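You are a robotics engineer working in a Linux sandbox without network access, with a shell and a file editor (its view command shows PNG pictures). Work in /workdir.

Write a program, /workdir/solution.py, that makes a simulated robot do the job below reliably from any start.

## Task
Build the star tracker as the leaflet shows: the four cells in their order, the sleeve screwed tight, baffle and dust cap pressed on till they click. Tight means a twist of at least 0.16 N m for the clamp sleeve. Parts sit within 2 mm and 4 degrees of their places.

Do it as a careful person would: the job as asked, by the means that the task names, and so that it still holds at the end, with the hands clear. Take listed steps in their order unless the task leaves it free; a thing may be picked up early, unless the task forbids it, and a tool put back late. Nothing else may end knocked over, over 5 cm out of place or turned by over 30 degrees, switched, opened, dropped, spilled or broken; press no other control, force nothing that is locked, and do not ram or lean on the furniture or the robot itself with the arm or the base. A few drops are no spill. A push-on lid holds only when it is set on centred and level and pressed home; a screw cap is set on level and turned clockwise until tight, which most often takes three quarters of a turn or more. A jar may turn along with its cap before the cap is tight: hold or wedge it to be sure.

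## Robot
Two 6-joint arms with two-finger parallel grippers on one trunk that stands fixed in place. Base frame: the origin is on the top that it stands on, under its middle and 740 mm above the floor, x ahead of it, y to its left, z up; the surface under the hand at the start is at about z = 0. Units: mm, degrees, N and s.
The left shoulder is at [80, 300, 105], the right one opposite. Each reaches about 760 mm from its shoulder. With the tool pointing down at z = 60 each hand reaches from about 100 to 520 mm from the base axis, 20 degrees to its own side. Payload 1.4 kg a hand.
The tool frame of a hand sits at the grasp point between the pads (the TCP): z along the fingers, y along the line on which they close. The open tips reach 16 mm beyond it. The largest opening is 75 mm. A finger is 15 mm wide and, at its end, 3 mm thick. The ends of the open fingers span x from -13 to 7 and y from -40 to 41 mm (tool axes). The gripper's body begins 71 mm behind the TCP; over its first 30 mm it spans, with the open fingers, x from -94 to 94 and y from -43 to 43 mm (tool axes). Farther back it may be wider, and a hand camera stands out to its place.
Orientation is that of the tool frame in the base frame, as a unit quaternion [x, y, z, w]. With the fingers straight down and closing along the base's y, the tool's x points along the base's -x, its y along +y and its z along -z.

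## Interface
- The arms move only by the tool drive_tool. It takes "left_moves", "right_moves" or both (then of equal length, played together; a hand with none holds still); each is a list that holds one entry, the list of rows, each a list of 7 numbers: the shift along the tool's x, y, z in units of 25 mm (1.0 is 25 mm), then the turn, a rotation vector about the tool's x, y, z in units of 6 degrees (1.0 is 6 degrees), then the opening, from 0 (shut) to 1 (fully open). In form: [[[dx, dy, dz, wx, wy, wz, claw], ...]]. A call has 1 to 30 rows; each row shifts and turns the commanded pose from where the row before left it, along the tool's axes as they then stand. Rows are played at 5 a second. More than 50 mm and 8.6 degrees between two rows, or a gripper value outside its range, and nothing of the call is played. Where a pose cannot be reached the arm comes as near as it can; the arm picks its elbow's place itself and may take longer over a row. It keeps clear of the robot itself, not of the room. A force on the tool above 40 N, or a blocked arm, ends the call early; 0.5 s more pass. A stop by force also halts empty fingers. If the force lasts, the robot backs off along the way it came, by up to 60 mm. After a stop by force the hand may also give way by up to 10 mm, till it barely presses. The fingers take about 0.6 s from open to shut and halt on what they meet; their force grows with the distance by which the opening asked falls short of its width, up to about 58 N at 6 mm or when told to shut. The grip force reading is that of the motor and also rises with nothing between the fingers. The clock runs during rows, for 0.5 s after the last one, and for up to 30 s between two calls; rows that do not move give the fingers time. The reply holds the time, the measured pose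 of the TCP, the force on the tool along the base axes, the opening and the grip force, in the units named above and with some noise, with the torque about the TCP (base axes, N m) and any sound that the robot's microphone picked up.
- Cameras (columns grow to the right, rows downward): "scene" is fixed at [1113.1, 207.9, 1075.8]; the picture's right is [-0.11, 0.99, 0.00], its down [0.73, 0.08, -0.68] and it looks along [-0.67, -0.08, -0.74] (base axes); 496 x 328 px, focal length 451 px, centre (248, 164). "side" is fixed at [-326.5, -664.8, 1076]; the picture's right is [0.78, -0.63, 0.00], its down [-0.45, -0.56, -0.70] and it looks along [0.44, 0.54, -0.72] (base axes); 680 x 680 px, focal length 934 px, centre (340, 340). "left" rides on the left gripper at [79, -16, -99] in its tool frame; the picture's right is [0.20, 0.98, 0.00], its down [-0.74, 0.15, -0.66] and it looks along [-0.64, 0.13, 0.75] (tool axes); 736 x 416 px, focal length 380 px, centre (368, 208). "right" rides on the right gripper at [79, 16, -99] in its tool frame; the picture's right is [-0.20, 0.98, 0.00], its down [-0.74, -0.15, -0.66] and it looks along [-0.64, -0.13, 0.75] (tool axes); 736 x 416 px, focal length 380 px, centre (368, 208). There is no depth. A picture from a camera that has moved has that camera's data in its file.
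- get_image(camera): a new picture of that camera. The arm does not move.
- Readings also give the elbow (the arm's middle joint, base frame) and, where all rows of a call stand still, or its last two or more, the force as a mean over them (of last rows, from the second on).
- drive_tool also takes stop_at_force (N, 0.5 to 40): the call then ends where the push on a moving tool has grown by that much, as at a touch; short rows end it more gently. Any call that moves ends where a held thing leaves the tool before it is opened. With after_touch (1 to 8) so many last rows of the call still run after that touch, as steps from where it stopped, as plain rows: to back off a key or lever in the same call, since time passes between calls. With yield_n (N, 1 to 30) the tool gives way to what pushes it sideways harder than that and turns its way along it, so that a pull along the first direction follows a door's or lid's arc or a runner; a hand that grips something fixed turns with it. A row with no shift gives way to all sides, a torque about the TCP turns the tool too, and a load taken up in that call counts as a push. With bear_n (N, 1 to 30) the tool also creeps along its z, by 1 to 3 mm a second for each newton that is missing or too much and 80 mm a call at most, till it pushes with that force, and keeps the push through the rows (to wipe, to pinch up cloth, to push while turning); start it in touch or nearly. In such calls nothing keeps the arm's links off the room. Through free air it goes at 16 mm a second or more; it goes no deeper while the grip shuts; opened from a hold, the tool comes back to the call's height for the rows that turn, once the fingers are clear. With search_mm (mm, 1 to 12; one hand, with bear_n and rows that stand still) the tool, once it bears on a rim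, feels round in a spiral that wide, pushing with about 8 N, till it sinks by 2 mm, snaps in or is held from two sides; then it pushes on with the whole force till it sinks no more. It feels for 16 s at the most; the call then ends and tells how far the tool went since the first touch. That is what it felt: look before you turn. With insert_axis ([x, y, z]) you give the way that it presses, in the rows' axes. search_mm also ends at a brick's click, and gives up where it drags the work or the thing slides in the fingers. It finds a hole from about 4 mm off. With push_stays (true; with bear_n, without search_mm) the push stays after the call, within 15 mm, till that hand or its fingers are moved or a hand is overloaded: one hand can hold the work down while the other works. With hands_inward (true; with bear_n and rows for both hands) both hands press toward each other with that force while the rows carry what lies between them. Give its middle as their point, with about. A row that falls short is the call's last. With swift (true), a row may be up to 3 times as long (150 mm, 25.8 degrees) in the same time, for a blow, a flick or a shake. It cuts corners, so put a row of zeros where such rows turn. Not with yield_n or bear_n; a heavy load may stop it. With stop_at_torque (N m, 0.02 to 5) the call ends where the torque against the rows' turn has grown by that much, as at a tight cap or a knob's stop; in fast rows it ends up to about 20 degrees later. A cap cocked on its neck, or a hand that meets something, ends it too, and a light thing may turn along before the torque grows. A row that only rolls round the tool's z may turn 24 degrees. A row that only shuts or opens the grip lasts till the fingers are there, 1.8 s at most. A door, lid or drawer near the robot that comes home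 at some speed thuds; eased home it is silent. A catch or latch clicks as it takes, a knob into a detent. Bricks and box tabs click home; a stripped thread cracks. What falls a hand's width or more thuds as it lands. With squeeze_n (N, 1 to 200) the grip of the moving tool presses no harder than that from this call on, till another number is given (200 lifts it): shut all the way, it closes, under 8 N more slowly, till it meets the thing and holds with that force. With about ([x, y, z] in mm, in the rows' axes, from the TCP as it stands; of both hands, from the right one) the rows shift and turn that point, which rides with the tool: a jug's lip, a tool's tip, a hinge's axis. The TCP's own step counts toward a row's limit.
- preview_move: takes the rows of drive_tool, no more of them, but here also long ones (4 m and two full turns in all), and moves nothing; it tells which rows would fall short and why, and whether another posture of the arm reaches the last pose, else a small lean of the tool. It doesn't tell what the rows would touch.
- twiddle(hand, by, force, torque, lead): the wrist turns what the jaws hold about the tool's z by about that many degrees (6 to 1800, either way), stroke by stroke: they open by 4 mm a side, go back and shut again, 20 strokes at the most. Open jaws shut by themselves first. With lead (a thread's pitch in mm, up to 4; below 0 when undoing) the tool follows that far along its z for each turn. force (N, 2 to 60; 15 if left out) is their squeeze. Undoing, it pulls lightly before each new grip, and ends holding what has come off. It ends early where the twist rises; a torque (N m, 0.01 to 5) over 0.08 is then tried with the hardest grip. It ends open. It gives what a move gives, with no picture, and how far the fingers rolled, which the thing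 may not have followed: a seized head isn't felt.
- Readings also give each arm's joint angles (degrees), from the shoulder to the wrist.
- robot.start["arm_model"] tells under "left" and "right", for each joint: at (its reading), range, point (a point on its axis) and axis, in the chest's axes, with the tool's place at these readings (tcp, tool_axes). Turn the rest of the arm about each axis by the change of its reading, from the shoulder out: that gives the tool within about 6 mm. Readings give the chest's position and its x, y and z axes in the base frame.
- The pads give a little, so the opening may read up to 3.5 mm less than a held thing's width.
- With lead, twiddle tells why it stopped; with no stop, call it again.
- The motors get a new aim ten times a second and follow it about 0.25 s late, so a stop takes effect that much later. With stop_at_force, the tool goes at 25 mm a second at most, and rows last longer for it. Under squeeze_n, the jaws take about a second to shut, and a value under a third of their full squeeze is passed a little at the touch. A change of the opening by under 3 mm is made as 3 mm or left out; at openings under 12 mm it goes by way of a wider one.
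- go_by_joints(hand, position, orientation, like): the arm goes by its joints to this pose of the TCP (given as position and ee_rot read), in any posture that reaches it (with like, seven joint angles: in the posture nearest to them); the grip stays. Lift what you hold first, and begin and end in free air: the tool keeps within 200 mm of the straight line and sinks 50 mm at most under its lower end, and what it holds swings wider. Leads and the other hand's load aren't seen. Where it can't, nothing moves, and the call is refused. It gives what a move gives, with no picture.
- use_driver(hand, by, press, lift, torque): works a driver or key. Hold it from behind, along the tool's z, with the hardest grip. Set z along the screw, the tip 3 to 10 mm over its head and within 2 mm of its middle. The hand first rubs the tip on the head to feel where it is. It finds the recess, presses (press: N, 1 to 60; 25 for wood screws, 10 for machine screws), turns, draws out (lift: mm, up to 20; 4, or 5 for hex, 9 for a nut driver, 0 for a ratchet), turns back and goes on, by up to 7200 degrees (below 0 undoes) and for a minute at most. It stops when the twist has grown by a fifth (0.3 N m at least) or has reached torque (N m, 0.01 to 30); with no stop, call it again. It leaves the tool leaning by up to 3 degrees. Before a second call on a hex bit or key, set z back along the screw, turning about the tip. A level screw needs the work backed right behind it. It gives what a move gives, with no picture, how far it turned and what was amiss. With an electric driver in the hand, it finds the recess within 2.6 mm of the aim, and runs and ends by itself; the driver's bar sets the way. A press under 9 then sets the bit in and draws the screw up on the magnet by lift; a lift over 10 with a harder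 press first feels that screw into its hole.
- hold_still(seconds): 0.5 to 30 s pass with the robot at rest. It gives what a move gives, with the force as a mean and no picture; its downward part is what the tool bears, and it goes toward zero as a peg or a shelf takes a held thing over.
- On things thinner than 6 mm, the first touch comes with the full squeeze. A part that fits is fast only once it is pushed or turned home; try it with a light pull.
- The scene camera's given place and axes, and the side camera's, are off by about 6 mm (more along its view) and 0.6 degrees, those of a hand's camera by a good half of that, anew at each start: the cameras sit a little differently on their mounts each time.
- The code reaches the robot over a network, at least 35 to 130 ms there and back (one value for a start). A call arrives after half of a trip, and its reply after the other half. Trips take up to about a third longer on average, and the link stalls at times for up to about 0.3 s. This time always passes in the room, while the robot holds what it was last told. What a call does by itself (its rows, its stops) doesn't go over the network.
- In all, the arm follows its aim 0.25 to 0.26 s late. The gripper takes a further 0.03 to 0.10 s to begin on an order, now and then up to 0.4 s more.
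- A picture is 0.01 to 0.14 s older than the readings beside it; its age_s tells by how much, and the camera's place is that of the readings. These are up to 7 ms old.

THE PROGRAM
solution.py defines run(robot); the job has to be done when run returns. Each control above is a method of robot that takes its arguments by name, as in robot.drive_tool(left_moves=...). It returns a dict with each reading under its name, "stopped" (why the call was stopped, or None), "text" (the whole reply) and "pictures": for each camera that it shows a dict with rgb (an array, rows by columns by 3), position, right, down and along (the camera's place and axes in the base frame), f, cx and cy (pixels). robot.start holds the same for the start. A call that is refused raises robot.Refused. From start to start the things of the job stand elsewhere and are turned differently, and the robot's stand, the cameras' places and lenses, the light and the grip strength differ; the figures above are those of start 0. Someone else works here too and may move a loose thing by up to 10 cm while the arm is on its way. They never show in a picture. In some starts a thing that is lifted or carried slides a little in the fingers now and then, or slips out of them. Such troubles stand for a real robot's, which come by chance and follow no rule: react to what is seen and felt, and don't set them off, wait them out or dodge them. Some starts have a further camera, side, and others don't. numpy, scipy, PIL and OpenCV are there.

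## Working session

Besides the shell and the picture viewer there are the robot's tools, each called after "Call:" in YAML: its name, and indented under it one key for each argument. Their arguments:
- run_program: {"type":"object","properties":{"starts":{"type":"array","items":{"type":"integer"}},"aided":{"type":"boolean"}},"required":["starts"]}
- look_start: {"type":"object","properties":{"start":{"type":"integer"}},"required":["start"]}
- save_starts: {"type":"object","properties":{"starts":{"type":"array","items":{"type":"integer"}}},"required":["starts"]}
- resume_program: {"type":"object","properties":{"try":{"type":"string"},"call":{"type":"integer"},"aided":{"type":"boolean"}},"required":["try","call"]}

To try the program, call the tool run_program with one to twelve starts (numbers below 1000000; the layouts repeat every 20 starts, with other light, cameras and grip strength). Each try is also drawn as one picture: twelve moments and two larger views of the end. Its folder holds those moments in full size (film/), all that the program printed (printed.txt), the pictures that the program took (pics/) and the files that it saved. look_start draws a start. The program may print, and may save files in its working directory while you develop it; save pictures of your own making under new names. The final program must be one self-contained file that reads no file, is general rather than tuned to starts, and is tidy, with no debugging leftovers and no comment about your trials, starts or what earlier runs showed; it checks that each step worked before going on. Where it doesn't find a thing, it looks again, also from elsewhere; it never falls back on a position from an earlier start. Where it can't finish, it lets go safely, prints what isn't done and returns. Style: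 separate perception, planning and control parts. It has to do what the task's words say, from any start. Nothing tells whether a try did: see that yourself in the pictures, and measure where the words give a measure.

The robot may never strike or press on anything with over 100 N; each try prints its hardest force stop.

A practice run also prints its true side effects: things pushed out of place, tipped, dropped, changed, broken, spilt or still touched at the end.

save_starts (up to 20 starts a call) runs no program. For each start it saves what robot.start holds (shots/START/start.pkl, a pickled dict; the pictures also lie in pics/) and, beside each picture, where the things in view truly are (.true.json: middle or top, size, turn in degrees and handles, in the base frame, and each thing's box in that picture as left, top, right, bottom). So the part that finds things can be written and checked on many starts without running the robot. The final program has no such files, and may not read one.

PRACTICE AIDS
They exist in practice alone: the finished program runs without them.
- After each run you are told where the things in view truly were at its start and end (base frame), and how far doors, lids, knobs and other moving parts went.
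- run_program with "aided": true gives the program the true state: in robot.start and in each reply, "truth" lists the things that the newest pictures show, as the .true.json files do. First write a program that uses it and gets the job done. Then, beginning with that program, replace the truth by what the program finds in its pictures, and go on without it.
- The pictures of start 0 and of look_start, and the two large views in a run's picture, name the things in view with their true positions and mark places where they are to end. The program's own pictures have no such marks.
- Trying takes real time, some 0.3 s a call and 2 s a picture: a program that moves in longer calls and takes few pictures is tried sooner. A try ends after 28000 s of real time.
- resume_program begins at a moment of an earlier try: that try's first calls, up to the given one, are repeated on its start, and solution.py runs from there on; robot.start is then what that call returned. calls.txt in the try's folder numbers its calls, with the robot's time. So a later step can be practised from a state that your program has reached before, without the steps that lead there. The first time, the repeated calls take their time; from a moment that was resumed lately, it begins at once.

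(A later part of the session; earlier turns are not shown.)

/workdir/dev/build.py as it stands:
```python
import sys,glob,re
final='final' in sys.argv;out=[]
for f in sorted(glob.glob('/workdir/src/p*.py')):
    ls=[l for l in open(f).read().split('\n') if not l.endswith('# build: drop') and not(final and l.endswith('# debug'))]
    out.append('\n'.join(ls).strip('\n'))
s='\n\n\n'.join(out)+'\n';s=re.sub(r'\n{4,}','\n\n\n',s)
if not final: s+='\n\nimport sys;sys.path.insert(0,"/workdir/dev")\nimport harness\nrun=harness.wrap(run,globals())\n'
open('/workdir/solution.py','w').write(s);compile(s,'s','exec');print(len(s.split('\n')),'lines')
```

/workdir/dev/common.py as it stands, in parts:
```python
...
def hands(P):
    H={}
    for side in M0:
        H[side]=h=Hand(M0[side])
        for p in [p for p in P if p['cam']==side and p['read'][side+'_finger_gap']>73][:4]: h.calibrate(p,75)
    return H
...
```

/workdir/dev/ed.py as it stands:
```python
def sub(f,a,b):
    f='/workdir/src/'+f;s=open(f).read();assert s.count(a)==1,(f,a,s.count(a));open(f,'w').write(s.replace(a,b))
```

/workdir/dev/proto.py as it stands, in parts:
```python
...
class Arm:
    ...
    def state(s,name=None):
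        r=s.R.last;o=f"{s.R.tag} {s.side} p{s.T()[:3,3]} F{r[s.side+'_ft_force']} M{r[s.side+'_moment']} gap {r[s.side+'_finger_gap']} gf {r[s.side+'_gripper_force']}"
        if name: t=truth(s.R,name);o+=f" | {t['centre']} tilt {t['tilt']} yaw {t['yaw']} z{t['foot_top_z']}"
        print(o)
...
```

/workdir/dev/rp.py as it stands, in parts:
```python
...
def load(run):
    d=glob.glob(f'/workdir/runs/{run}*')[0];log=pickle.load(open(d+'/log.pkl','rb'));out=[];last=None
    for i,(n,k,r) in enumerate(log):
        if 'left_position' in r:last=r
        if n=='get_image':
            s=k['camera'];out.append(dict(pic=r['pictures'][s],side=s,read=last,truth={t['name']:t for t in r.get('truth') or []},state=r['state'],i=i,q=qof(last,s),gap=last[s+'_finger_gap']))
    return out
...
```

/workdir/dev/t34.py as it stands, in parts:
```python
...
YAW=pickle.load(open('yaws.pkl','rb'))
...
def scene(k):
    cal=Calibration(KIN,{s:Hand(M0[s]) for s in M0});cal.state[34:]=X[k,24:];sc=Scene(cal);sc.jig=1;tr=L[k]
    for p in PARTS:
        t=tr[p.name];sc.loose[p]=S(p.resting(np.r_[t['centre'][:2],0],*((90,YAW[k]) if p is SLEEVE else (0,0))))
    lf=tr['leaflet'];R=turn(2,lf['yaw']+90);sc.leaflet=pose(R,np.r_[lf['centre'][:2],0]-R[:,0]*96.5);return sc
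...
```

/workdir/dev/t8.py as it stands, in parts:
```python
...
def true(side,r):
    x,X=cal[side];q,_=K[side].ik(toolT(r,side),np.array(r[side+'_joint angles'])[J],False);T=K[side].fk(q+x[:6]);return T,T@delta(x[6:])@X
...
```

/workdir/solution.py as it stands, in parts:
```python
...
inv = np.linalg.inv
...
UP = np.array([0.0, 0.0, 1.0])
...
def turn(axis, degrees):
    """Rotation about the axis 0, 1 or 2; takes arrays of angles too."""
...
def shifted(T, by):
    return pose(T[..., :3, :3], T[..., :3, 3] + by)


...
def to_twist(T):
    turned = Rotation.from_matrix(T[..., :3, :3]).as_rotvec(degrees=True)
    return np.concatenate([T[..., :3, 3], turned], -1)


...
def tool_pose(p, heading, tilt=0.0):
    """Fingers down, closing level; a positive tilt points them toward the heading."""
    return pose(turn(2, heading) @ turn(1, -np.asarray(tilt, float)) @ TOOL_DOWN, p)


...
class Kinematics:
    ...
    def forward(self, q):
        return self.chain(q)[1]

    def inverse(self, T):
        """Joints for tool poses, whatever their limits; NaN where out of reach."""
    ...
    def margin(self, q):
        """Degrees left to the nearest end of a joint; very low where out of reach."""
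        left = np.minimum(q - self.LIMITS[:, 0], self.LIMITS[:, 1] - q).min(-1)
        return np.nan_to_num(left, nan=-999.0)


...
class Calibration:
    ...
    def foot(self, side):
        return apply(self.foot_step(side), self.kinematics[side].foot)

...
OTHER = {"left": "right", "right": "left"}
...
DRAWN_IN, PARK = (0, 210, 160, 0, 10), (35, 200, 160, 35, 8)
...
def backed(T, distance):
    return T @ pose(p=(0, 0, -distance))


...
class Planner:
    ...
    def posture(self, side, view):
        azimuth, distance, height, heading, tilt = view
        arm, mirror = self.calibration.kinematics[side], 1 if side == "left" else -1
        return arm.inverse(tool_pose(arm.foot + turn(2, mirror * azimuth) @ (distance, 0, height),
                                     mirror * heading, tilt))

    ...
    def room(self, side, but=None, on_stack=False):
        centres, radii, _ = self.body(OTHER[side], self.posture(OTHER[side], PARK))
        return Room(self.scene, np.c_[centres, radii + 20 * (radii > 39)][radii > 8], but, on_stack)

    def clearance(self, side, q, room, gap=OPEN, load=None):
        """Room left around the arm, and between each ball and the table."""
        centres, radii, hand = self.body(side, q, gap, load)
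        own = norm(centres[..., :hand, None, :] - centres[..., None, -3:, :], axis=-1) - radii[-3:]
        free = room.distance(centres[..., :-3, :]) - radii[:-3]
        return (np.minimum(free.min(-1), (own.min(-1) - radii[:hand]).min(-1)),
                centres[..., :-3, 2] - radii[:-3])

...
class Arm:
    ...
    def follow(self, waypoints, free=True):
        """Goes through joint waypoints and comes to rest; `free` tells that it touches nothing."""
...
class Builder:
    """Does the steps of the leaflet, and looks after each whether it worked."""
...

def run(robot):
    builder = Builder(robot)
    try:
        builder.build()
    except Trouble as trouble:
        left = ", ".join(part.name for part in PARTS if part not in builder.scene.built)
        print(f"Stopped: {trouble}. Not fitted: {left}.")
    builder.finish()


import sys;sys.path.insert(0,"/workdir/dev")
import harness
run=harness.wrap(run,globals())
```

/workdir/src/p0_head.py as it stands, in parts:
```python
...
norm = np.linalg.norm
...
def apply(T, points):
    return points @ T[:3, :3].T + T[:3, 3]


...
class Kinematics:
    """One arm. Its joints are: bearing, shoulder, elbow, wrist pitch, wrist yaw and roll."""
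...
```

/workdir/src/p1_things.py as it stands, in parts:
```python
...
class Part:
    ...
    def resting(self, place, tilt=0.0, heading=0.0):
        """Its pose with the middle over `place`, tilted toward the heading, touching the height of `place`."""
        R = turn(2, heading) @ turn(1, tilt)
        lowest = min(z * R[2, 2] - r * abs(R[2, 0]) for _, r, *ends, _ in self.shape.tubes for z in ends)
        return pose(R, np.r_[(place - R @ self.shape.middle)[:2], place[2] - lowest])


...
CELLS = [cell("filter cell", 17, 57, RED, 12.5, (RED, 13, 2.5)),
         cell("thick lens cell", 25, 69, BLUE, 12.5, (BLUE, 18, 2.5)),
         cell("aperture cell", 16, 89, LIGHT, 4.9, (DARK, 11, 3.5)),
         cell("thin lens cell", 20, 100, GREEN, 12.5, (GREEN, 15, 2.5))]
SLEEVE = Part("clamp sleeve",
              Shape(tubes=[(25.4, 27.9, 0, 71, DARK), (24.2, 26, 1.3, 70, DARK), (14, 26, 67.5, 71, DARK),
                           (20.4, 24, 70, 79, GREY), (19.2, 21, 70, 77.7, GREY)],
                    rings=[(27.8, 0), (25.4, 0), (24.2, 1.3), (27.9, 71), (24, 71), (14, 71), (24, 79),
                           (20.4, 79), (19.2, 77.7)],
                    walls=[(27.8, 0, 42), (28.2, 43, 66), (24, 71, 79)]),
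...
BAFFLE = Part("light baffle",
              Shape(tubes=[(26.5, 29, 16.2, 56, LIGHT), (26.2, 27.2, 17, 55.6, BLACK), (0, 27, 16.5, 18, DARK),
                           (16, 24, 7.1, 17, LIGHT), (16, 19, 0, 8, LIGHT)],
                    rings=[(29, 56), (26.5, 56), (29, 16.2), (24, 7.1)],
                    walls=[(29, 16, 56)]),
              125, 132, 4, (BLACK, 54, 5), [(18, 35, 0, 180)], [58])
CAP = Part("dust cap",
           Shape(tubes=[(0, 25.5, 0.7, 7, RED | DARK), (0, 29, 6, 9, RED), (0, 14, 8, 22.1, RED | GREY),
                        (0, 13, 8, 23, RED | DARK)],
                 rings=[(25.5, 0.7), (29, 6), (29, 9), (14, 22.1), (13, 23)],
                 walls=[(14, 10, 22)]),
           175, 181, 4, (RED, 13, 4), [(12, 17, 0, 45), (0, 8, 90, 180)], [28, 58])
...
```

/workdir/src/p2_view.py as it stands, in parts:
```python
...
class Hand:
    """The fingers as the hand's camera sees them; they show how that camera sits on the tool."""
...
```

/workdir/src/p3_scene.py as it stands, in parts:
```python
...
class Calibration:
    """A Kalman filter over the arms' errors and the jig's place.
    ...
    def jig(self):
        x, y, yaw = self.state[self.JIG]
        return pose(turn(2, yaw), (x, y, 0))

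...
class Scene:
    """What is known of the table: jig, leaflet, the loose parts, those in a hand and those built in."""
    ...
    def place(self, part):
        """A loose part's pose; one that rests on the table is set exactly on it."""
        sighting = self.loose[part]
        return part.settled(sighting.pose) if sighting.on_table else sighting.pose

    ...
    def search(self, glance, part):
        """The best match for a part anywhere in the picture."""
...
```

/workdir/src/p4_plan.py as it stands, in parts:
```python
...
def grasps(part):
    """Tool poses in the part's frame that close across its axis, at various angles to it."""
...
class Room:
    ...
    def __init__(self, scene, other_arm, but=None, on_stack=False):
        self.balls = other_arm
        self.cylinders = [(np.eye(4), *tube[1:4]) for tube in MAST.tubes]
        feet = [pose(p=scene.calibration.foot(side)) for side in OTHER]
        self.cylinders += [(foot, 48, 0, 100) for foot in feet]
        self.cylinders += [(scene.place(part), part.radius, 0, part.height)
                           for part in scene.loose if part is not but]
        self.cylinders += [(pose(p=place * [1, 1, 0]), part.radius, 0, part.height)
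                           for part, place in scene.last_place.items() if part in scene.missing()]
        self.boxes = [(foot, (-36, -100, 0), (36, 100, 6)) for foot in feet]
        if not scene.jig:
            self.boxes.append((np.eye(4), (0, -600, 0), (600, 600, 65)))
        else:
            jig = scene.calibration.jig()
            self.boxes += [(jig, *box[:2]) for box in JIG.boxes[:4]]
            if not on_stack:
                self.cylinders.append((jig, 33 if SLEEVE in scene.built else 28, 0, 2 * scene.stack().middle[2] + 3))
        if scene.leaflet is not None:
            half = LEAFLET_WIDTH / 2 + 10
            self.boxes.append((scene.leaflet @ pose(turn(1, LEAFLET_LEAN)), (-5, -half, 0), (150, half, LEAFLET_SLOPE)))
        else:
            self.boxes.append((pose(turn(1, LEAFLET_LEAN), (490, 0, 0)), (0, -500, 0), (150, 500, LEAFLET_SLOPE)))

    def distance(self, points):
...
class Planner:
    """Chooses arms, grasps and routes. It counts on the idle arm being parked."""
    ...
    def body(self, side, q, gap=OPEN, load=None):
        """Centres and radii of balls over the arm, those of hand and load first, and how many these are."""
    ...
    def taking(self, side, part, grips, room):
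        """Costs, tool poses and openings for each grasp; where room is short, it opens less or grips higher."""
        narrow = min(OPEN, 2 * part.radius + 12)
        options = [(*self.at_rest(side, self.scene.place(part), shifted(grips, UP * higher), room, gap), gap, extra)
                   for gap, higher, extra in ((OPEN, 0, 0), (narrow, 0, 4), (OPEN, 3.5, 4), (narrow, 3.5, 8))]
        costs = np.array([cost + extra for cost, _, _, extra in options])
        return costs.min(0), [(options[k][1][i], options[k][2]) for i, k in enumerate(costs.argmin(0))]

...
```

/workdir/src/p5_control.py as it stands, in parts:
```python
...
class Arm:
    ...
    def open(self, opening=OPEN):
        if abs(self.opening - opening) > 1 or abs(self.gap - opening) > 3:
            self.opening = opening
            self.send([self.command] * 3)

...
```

View /workdir/dev/v/a.png

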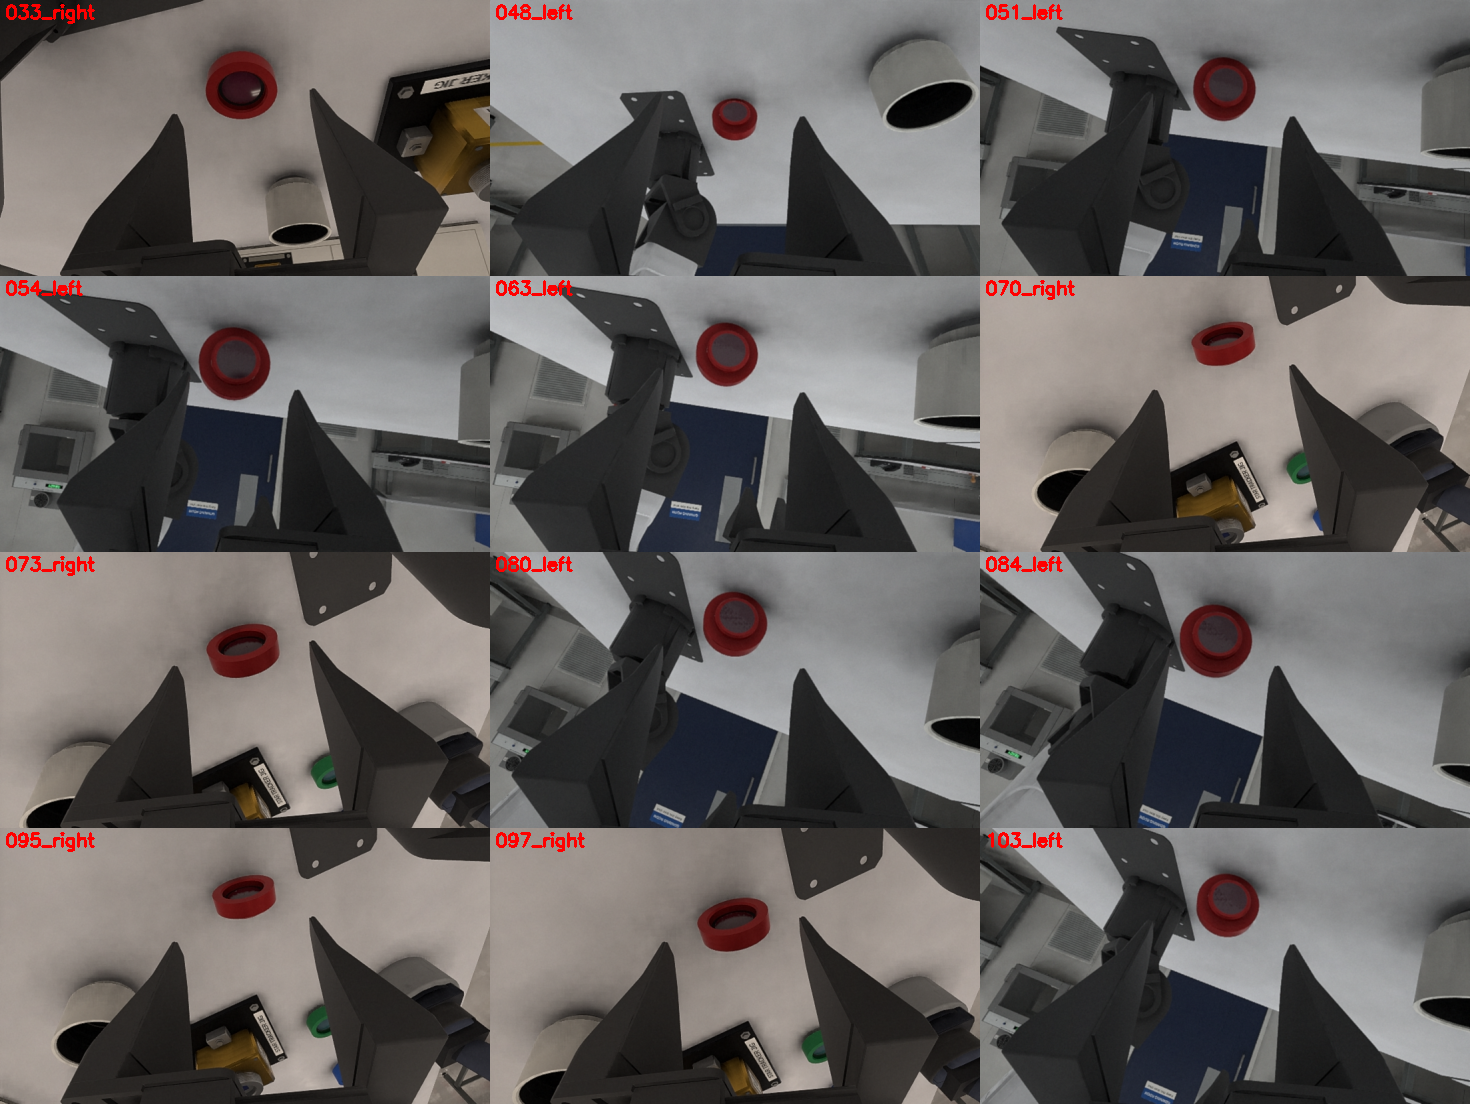

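View /workdir/dev/v/b.png

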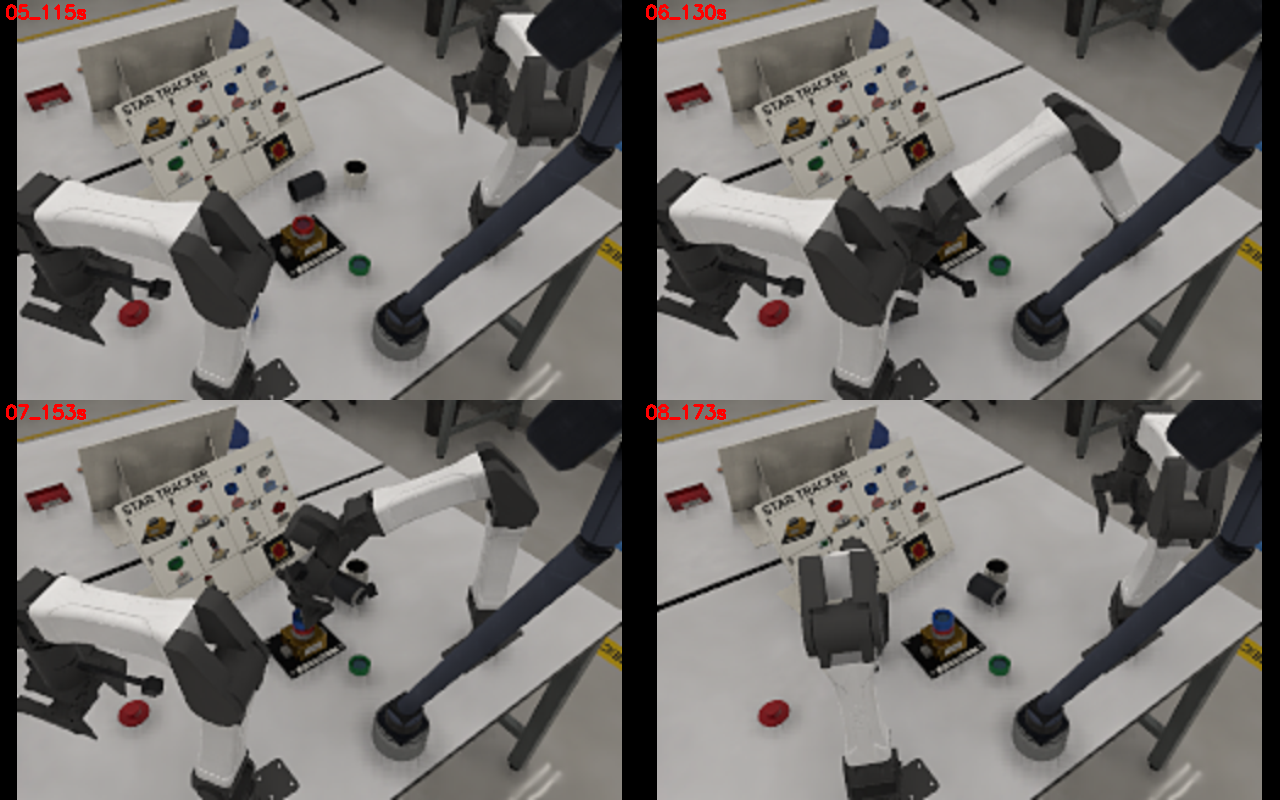

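```bash
cd /workdir/dev; cat > t59.py <<'E'
import pickle,sys,glob,numpy as np
for f in sorted(glob.glob('../runs/02[5679]_*/log.pkl')):
    L=pickle.load(open(f,'rb'));prev={};allp={}
    for i,(n,k,c) in enumerate(L):
        for t in c.get('truth') or []:
            p=np.array(t['centre']);nm=t['name']
            if nm in prev and p[2]<35 and prev[nm][0][2]<35 and np.linalg.norm(p-prev[nm][0])>12:
                near=min((np.linalg.norm((p-v[0])[:2]),m) for m,v in prev.items() if m!=nm and m!='leaflet')
                print(f[8:19],nm[:8],'call',prev[nm][2],i,'d',np.linalg.norm(p-prev[nm][0]).round(),'to',p[:2],'dyaw',(t['yaw']-prev[nm][1]+180)%360-180,'tilt',t['tilt'],'near',round(near[0]),near[1][:6])
            prev[nm]=(p,t['yaw'],i)
E
python3 t59.py; grep -h "^STOP" ../runs/02[4-9]*/out.txt | grep -v "held thing" | cut -c1-330 | head
```

```text
025_start60 filter c call 35 36 d 26.0 to [ 160. -234.] dyaw -1.0 tilt 2 near 188 light 
025_start60 aperture call 77 78 d 61.0 to [427. 261.] dyaw -7.0 tilt 0 near 136 dust c
025_start64 filter c call 25 26 d 58.0 to [ 261. -352.] dyaw -8.0 tilt 0 near 113 thick 
025_start65 filter c call 23 24 d 58.0 to [290.  68.] dyaw 8.0 tilt 0 near 131 apertu
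026_start68 clamp sl call 141 142 d 12.0 to [ 179. -138.] dyaw -179.0 tilt 90 near 164 light 
026_start71 dust cap call 78 79 d 90.0 to [357. 332.] dyaw -6.0 tilt 0 near 100 apertu
026_start72 clamp sl call 454 455 d 16.0 to [329. 284.] dyaw -2.0 tilt 90 near 269 dust c
027_start79 clamp sl call 66 67 d 109.0 to [522.  54.] dyaw 51.0 tilt 90 near 114 apertu
027_start82 filter c call 23 24 d 63.0 to [ 172. -434.] dyaw 3.0 tilt 0 near 351 light 
027_start82 filter c call 24 25 d 12.0 to [ 167. -445.] dyaw 0.0 tilt 0 near 361 light 
027_start82 filter c call 25 26 d 22.0 to [ 158. -465.] dyaw 0.0 tilt 0 near 378 light 
027_start83 light ba call 23 24 d 83.0 to [ 327. -536.] dyaw -2.0 tilt 0 near 90 filter
027_start86 aperture call 72 73 d 72.0 to [162.  35.] dyaw -7.0 tilt 0 near 156 dust c
029_start95 dust cap call 405 406 d 50.0 to [279. 245.] dyaw 2.0 tilt 0 near 278 apertu
STOP None ["left hand out of reach, approached as far as the arm can: row 4 (row 4: the arm would meet the robot's body; short by 7.0 mm and 0.0 degrees)"]
STOP None ["right hand out of reach, approached as far as the arm can: row 1 (row 1: the arm can't take that pose from this posture; short by 0.0 mm and 3.0 degrees)"]
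STOP None ["left hand out of reach, approached as far as the arm can: row 4 (row 4: the arm would meet the robot's body; short by 7.0 mm and 0.0 degrees)"]
STOP None ["left hand out of reach, approached as far as the arm can: row 3 (row 3: the arm would meet the robot's body; short by 7.0 mm and 0.0 degrees)"]
STOP None ['left hand out of reach, approached as far as the arm can: row 1 (row 1: the arm would meet the other arm; short by 11.0 mm and 0.0 degrees)']
STOP None ['left hand out of reach, approached as far as the arm can: row 2 (row 2: the arm would meet the other arm; short by 4.0 mm and 6.0 degrees)']
```

```bash
cd /workdir; python3 dev/build.py final >/dev/null; python3 - <<'E'
s=open('solution.py').read()
s=s[:s.index('def run(robot):')]+'''
def run(robot):
    import pickle
    b=Builder(robot);P=b.planner;C=b.calibration;C.state[:]=0
    C.offsets=lambda side,q:0*q
    for side, arm in b.arms.items():
        arm.follow([P.posture(side, view) for view in (DRAWN_IN, DRAWN_IN, PARK)])
    rng=np.random.default_rng(1);out=[]
    for side in OTHER:
        arm=b.arms[side];K=C.kinematics[side];room=P.room(side);room.boxes=room.boxes[:2]
        n=0
        while n<330:
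            centre=[C.foot(OTHER[side]),C.foot(side),np.zeros(3)][n%3]
            a=rng.uniform(-100,100);p=centre+turn(2,a)@[rng.uniform(70,230),0,rng.uniform(12,90)]
            T=tool_pose(p,rng.uniform(-180,180),rng.uniform(-40,66));q=K.inverse(T)
            if K.margin(q)<5: continue
            free,h=P.clearance(side,q,room)
            if not(-5<free<45) or h.min()<3: continue
            qs=K.inverse(np.array([shifted(backed(T,60),UP*90),backed(T,60),T]))
            if K.margin(qs).min()<3 or P.clearance(side,qs[:2],room)[0].min()<free-2: continue
            path=np.vstack([np.linspace(arm.command,qs[0],13),qs[1:]])
            poses=K.forward(path);steps=to_twist(inv(poses[:-1])@poses[1:])
            rows=np.c_[steps[:,:3]/25,steps[:,3:]/6,np.ones(len(steps))].tolist()
            try: r=robot.preview_move(**{side+'_moves':[rows]})['text']
            except robot.Refused as e: r='REF '+str(e)
            out.append((side,n%3,q,free,r));n+=1
    pickle.dump((out,{s:a.q for s,a in b.arms.items()},robot.start['arm_model'],robot.start['chest position'],{s:h.nominal for s,h in C.hands.items()}),open('prev.pkl','wb'))
    print(out[0][4][:300]);print(out[1][4][:300])
'''
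open('solution.py','w').write(s)
E
```

```text
(no output)
```

Call:
run_program:
  starts: [95]
  aided: true

```text
start 95: the program ran to its end; ended at 73 s after 662 calls; force stops 0; side effects: none; picture: runs/030_start95/film.png
truly, at the start (base frame, mm): filter cell middle [147.0, -199.0, 9.0], turned 100.0 degrees; thick lens cell middle [91.0, 148.0, 13.0], turned -178.0 degrees; aperture cell middle [363.0, -90.0, 8.0], turned 156.0 degrees; thin lens cell middle [107.0, -13.0, 10.0], turned -39.0 degrees; clamp sleeve middle [352.0, 128.0, 28.0], turned -134.0 degrees; light baffle middle [292.0, -177.0, 28.0], turned 97.0 degrees; dust cap middle [245.0, 209.0, 12.0], turned -106.0 degrees; leaflet middle [560.0, -132.0, 133.0], turned -90.0 degrees
truly, at the end (base frame, mm): filter cell middle [147.0, -199.0, 9.0], turned 100.0 degrees; thick lens cell middle [91.0, 148.0, 13.0], turned -178.0 degrees; aperture cell middle [363.0, -90.0, 8.0], turned 156.0 degrees; thin lens cell middle [107.0, -13.0, 10.0], turned -39.0 degrees; clamp sleeve middle [352.0, 128.0, 28.0], turned -134.0 degrees; light baffle middle [292.0, -177.0, 28.0], turned 97.0 degrees; dust cap middle [245.0, 209.0, 12.0], turned -106.0 degrees
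every row is in reach
every row is in reach
```

```bash
cd /workdir; cp final_028.py solution.py; cd dev; python3 - <<'E'
import pickle,re,numpy as np,collections
out=pickle.load(open('../runs/030_start95/prev.pkl','rb'))[0]
why=collections.Counter()
for side,k,q,free,r in out:
    why[re.sub(r'[\d.]+','N',r)[:150]]+=1
for w,n in why.most_common(8): print(n,w)
for k in range(3):
    print('target',k)
    for lo in range(-5,45,5):
        s=[(r!='every row is in reach') for side,kk,q,free,r in out if kk==k and lo<=free<lo+5]
        print('  ',lo,f'{sum(s)}/{len(s)}',end='')
    print()
E
```

```text
591 every row is in reach
32 right hand would fall short: row N (row N: the arm would meet the robot's body; short by N mm and N degrees; no clear posture reaches the last pose fr
28 left hand would fall short: row N (row N: the arm would meet the robot's body; short by N mm and N degrees; no clear posture reaches the last pose fro
2 left hand would fall short: row N, N, N (row N: the arm would meet the robot's body; short by N mm and N degrees; no clear posture reaches the last po
2 right hand would fall short: row N (row N: the arm would meet the other arm; short by N mm and N degrees; another posture of the arm reaches the last 
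1 left hand would fall short: row N, N (row N: the arm would meet the robot's body; short by N mm and N degrees; another posture of the arm reaches the 
1 left hand would fall short: row N (row N: the arm would meet the robot's body; short by N mm and N degrees; another posture of the arm reaches the las
1 left hand would fall short: row N (row N: the arm would meet the other arm; short by N mm and N degrees; another posture of the arm reaches the last p
target 0
   -5 10/22   0 2/21   5 7/24   10 8/24   15 7/15   20 5/25   25 2/22   30 0/16   35 1/32   40 0/19
target 1
   -5 0/23   0 0/32   5 4/31   10 1/22   15 1/26   20 0/19   25 0/20   30 0/20   35 0/17   40 0/10
target 2
   -5 11/33   0 5/29   5 1/29   10 0/25   15 2/20   20 0/21   25 1/18   30 1/22   35 0/15   40 0/8
```

```bash
cd /workdir/dev; export OMP_NUM_THREADS=1 OPENBLAS_NUM_THREADS=1; cat > t60.py <<'E'
import sys;sys.path.insert(0,'../src')
from p6_task import *
import pickle,re,itertools
np.set_printoptions(suppress=True,linewidth=200,precision=0)
out,qs,model,chest,mounts=pickle.load(open('../runs/030_start95/prev.pkl','rb'))
K={s:Kinematics(model[s],np.round(chest)) for s in OTHER};C=Calibration(K,{s:Hand(mounts[s]) for s in OTHER});C.state[:]=0;C.offsets=lambda s,q:0*q
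P=Planner(Scene(C));print([K[s].foot for s in K])
D=[]
for side,k,q,free,r in out:
    c,rad,h=P.body(side,q);bad=r!='every row is in reach';m=re.search(r'short by ([\d.]+)',r)
    D.append((side,k,c[:-3]*[1,1 if side=='left' else -1,1],rad[:-3],bad,float(m[1]) if m else 0,'body' in r,free))
def box(c,lo,hi):
    b=np.maximum(np.array(lo)-c,c-np.array(hi));return norm(np.maximum(b,0),axis=-1)+np.minimum(b.max(-1),0)
f=K['left'].foot
for k,foot in((0,f*[1,-1,1]),(1,f),(2,0*f)):
    S=[d for d in D if d[1]==k and (d[6] or not d[4])];c=np.array([d[2] for d in S])-foot;rad=S[0][3];bad=np.array([d[4] for d in S])
    res=[]
    for x0,x1,y,z in itertools.product((-80,-40),range(0,90,10),range(0,130,10),(5,15,25,40,60,80,100,140,300)):
        d=(box(c,(x0,-y,0),(x1,y,z))-rad).min(1)
        for th in (0,5,10,15,20,25,30,40): res.append((3*((d>=th)&bad).sum()+((d<th)&~bad).sum(),((d>=th)&bad).sum(),x0,x1,y,z,th))
    print(k,bad.sum(),len(bad),[tuple(map(int,r)) for r in sorted(res)[:5]])
    for d in S:
        if d[4] and d[7]>12:
            dd=np.hypot(*(d[2]-foot)[:,:2].T)-d[3];i=dd.argmin();print('   free',round(d[7]),'short',d[5],'ball',i,d[2][i]-foot,d[3][i])
E
python3 t60.py
```

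```text
[array([ 60., 300.,   0.]), array([  60., -300.,    0.])]
0 40 218 [(12, 0, -80, 40, 110, 60, 5), (12, 0, -40, 40, 110, 60, 5), (14, 4, -80, 10, 90, 40, 25), (14, 4, -40, 10, 90, 40, 25), (15, 0, -80, 30, 90, 40, 25)]
   free 15 short 16.0 ball 21 [  2.  83. 133.] 10.0
   free 21 short 9.0 ball 12 [ 8. 78. 67.] 1.0
   free 25 short 8.0 ball 1 [64. 67. 59.] 1.0
   free 22 short 20.0 ball 21 [-13.  83. 146.] 10.0
   free 36 short 4.0 ball 21 [ -0. 107. 178.] 10.0
   free 18 short 19.0 ball 1 [61. 59. 62.] 1.0
   free 24 short 17.0 ball 1 [84. 47. 43.] 1.0
   free 27 short 23.0 ball 21 [ 26.  93. 157.] 10.0
   free 20 short 13.0 ball 12 [26. 77. 62.] 1.0
   free 20 short 19.0 ball 1 [ 5. 76. 57.] 1.0
   free 16 short 5.0 ball 21 [ 53.  72. 154.] 10.0
   free 20 short 22.0 ball 10 [ -5. 103. 144.] 10.0
   free 15 short 39.0 ball 1 [-6. 86. 32.] 1.0
   free 12 short 10.0 ball 10 [ 33.  74. 165.] 10.0
   free 12 short 22.0 ball 12 [14. 87. 57.] 1.0
   free 13 short 20.0 ball 10 [  6.  77. 157.] 10.0
   free 18 short 12.0 ball 21 [-22. 100. 124.] 10.0
   free 13 short 42.0 ball 21 [ 17.  78. 146.] 10.0
   free 27 short 12.0 ball 21 [ 10.  95. 168.] 10.0
   free 20 short 9.0 ball 21 [  5.  95. 160.] 10.0
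   free 17 short 30.0 ball 21 [ -1.  80. 146.] 10.0
1 6 220 [(3, 0, -80, 0, 100, 25, 30), (3, 0, -40, 0, 100, 25, 30), (3, 1, -80, 10, 70, 15, 40), (3, 1, -80, 10, 80, 5, 40), (3, 1, -80, 10, 80, 15, 30)]
   free 17 short 50.0 ball 37 [ -0.  -9. 309.] 40.0
2 19 218 [(33, 8, -80, 20, 30, 15, 40), (33, 8, -80, 30, 40, 15, 30), (33, 8, -80, 30, 40, 25, 25), (33, 8, -80, 40, 50, 25, 15), (33, 8, -40, 20, 30, 15, 40)]
   free 17 short 4.0 ball 34 [ 48.  81. 136.] 35.0
   free 30 short 22.0 ball 36 [113. -11. 283.] 40.0
   free 17 short 49.0 ball 34 [-23. 109. 143.] 35.0
   free 33 short 14.0 ball 36 [ 91.  25. 286.] 40.0
```

```bash
cd /workdir/dev; cat t34.py; grep -n "leaflet" -r ../NOTES* 2>/dev/null | head -3; python3 - <<'E'
import json,glob
j=json.load(open(sorted(glob.glob('/workdir/shots/*/pics/*scene.true.json')+glob.glob('/workdir/shots/*/*scene.true.json'))[0]));print([t for t in (j if isinstance(j,list) else j['things']) if t['name']=='leaflet'])
E
```

```text
from common import *
from p4_plan import *
L=pickle.load(open('layouts.pkl','rb'));c,X=pickle.load(open('cal20.pkl','rb'))
YAW=pickle.load(open('yaws.pkl','rb'))
class S:
    def __init__(s,T): s.pose=T;s.on_table=True
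def scene(k):
    cal=Calibration(KIN,{s:Hand(M0[s]) for s in M0});cal.state[34:]=X[k,24:];sc=Scene(cal);sc.jig=1;tr=L[k]
    for p in PARTS:
        t=tr[p.name];sc.loose[p]=S(p.resting(np.r_[t['centre'][:2],0],*((90,YAW[k]) if p is SLEEVE else (0,0))))
    lf=tr['leaflet'];R=turn(2,lf['yaw']+90);sc.leaflet=pose(R,np.r_[lf['centre'][:2],0]-R[:,0]*96.5);return sc
if __name__=='__main__':
  import io,contextlib
  for k in range(int(sys.argv[1]),20,2):
    sc=scene(k);P=Planner(sc);o=[];t0=time.time()
    for p in PARTS:
        f=io.StringIO()
        try:
          with contextlib.redirect_stdout(f):
            side,G,gap,relay=P.fetch(p);T=sc.place(p);grip=inv(G)@T;J=lambda T:sc.calibration.joints(side,T)
            P.route(side,P.posture(side,PARK),J(backed(G,60)),75,None);del sc.loose[p]
            if relay is None:
                H=P.seat(side,p,grip);P.route(side,J(shifted(G,UP*45)),J(shifted(H,UP*(p.rim-p.seat+HOVER))),50,(p,grip))
            sc.built.append(p)
            if p in(SLEEVE,BAFFLE,CAP):P.on_axis(p,45*(p is SLEEVE))
        except Trouble as e: o.append(str(e));continue
        t=f.getvalue().split('\n');cost=float(t[0].split('float64(')[1].split(')')[0]);ang=[l for l in t if 'angle' in l][0].split()[1]
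        o.append(f"{side[0]}{cost:.0f}@{ang}"+'n'*(gap<75)+('R' if relay is not None else '')+''.join('~'+l.split()[2] for l in t if l.startswith('route') and float(l.split()[2])<0)+''.join(f'({l.split()[1][0]}{float(l.split()[2]):.0f})' for l in t if l.startswith('best_of')))
    print(f'{k:2d}',f'{time.time()-t0:.0f}s',*o,flush=True)
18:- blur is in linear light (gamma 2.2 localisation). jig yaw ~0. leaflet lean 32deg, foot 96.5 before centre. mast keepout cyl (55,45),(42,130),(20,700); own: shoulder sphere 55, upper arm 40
[{'name': 'leaflet', 'centre': [595.0, 230.0, 133.0], 'size': [420.0, 193.0, 265.0], 'yaw': -100.0, 'tilt': 0, 'foot_top_z': [0.0, 265.0], 'box': [186, 243, 386, 328]}]
```

```bash
cd /workdir/dev; export OMP_NUM_THREADS=1 OPENBLAS_NUM_THREADS=1
python3 - <<'E'
from ed import sub
sub('p4_plan.py','self.boxes = [(foot, (-36, -100, 0), (36, 100, 6)) for foot in feet]','self.boxes = [(foot, (-42, -112, 0), (42, 112, 62)) for foot in feet]')
E
cat > t61.py <<'E'
from t34 import *
import io,contextlib
def solid(sc,P,part):
    R=P.room('left',part);R.balls=np.array([[0,0,2000.,1]])
    R.boxes[:2]=[(b[0],(-36,-100,0),(36,100,6)) for b in R.boxes[:2]]
    R.boxes[-1]=(R.boxes[-1][0],(0,-210,0),(150,210,315));return R
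def gap(R,T): return R.distance(apply(T,np.array([[r*np.cos(a),r*np.sin(a),z] for r,z in((28,0),(28,18),(28,36),(28,54),(28,71),(24,79)) for a in np.arange(0,6.28,.4)]))).min()
def case(seed):
    rng=np.random.default_rng(seed);k=seed%20;sc=scene(k);P=Planner(sc)
    for b in CELLS: del sc.loose[b];sc.built.append(b)
    R=solid(sc,P,SLEEVE);c0=SLEEVE.centre(sc.place(SLEEVE))*[1,1,0]
    while 1:
        c=c0+turn(2,rng.uniform(0,360))@[rng.uniform(50,100),0,0];yaw=YAW[k]+rng.uniform(-10,10)
        if gap(R,SLEEVE.resting(c,90,yaw))>22: break
    d=rng.exponential(45);way=np.sign((c-c0)@turn(2,yaw)[:,1]);veer=rng.uniform(-.6,.6);hit=False
    for _ in range(int(d/2)):
        c2=c+2*way*turn(2,yaw)[:,1];y2=yaw+2*veer
        if gap(R,SLEEVE.resting(c2,90,y2))<0: hit=True;break
        c,yaw=c2,y2
    sc.loose[SLEEVE]=S(SLEEVE.resting(c,90,yaw))
    near={'baffle':norm(c-BAFFLE.centre(sc.place(BAFFLE))*[1,1,0])-29,'cap':norm(c-CAP.centre(sc.place(CAP))*[1,1,0])-29,'jig':norm(c-sc.calibration.jig()[:3,3])-70,'mast':norm(c)-55,'leaf':(-apply(inv(sc.leaflet),c)[0] if abs(apply(inv(sc.leaflet),c)[1])<240 else 999),'foot':norm(np.maximum(np.abs(np.abs(c)-[60,300,0])-[36,100,0],0))}
    w=min(near,key=near.get);return sc,P,c,hit,w,near[w]
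if __name__=='__main__':
  for seed in range(int(sys.argv[1]),int(sys.argv[2]),2):
    sc,P,c,hit,w,d=case(seed);grips=grasps(SLEEVE)
    take=min(P.taking(side,SLEEVE,grips,P.room(side,SLEEVE))[0].min() for side in OTHER)
    print(seed,c[:2].round(),'hit' if hit else '-',w,round(d),round(take,1) if np.isfinite(take) else 'INF',flush=True)
E
(timeout 550 python3 t61.py 0 400 > /tmp/a0.txt 2>&1 &  timeout 550 python3 t61.py 1 400 > /tmp/a1.txt 2>&1; wait); cat /tmp/a[01].txt | wc -l; cat /tmp/a[01].txt | sed 's/\[.*\]//' | awk '{k=$2" "$3; n[k]++; if($5=="INF")f[k]++} END{for(k in n)print k,n[k],f[k]+0}' | sort; grep -h INF /tmp/a[01].txt | head -70 | tr '\n' ';'
```

```text
400
- baffle 16 0
- cap 67 1
- foot 25 4
- jig 114 2
- leaf 93 0
- mast 25 1
hit baffle 2 1
hit cap 12 1
hit foot 1 0
hit jig 11 0
hit leaf 23 12
hit mast 11 7
34 [494.  59.] hit leaf 13 INF;60 [ 89. 178.] - foot 22 INF;126 [707. 122.] - jig 457 INF;152 [134. 237.] - foot 38 INF;180 [113. 163.] - foot 41 INF;190 [493. -76.] hit leaf 20 INF;210 [489. -85.] hit leaf 26 INF;260 [ 83. 154.] - foot 46 INF;290 [484. -29.] hit leaf 21 INF;350 [ 505. -121.] hit leaf 18 INF;374 [505.  77.] hit leaf 2 INF;43 [ 89. -20.] hit mast 36 INF;53 [489.  35.] hit leaf 24 INF;63 [ 58. -61.] hit mast 29 INF;69 [ 493. -118.] hit leaf 20 INF;75 [301. 208.] hit cap 27 INF;93 [489.  31.] hit leaf 24 INF;113 [499.  49.] hit leaf 16 INF;153 [488.  -4.] hit leaf 20 INF;183 [ 63. -75.] hit mast 43 INF;205 [  34. -112.] - mast 62 INF;209 [488. -80.] hit leaf 21 INF;243 [ 76. -36.] hit mast 29 INF;265 [ 63. -80.] hit mast 47 INF;275 [476. 123.] - cap 217 INF;279 [535.   5.] - jig 245 INF;365 [ 70. -47.] hit mast 29 INF;381 [301.  94.] hit baffle 28 INF;385 [ 68. -57.] hit mast 34 INF;
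```

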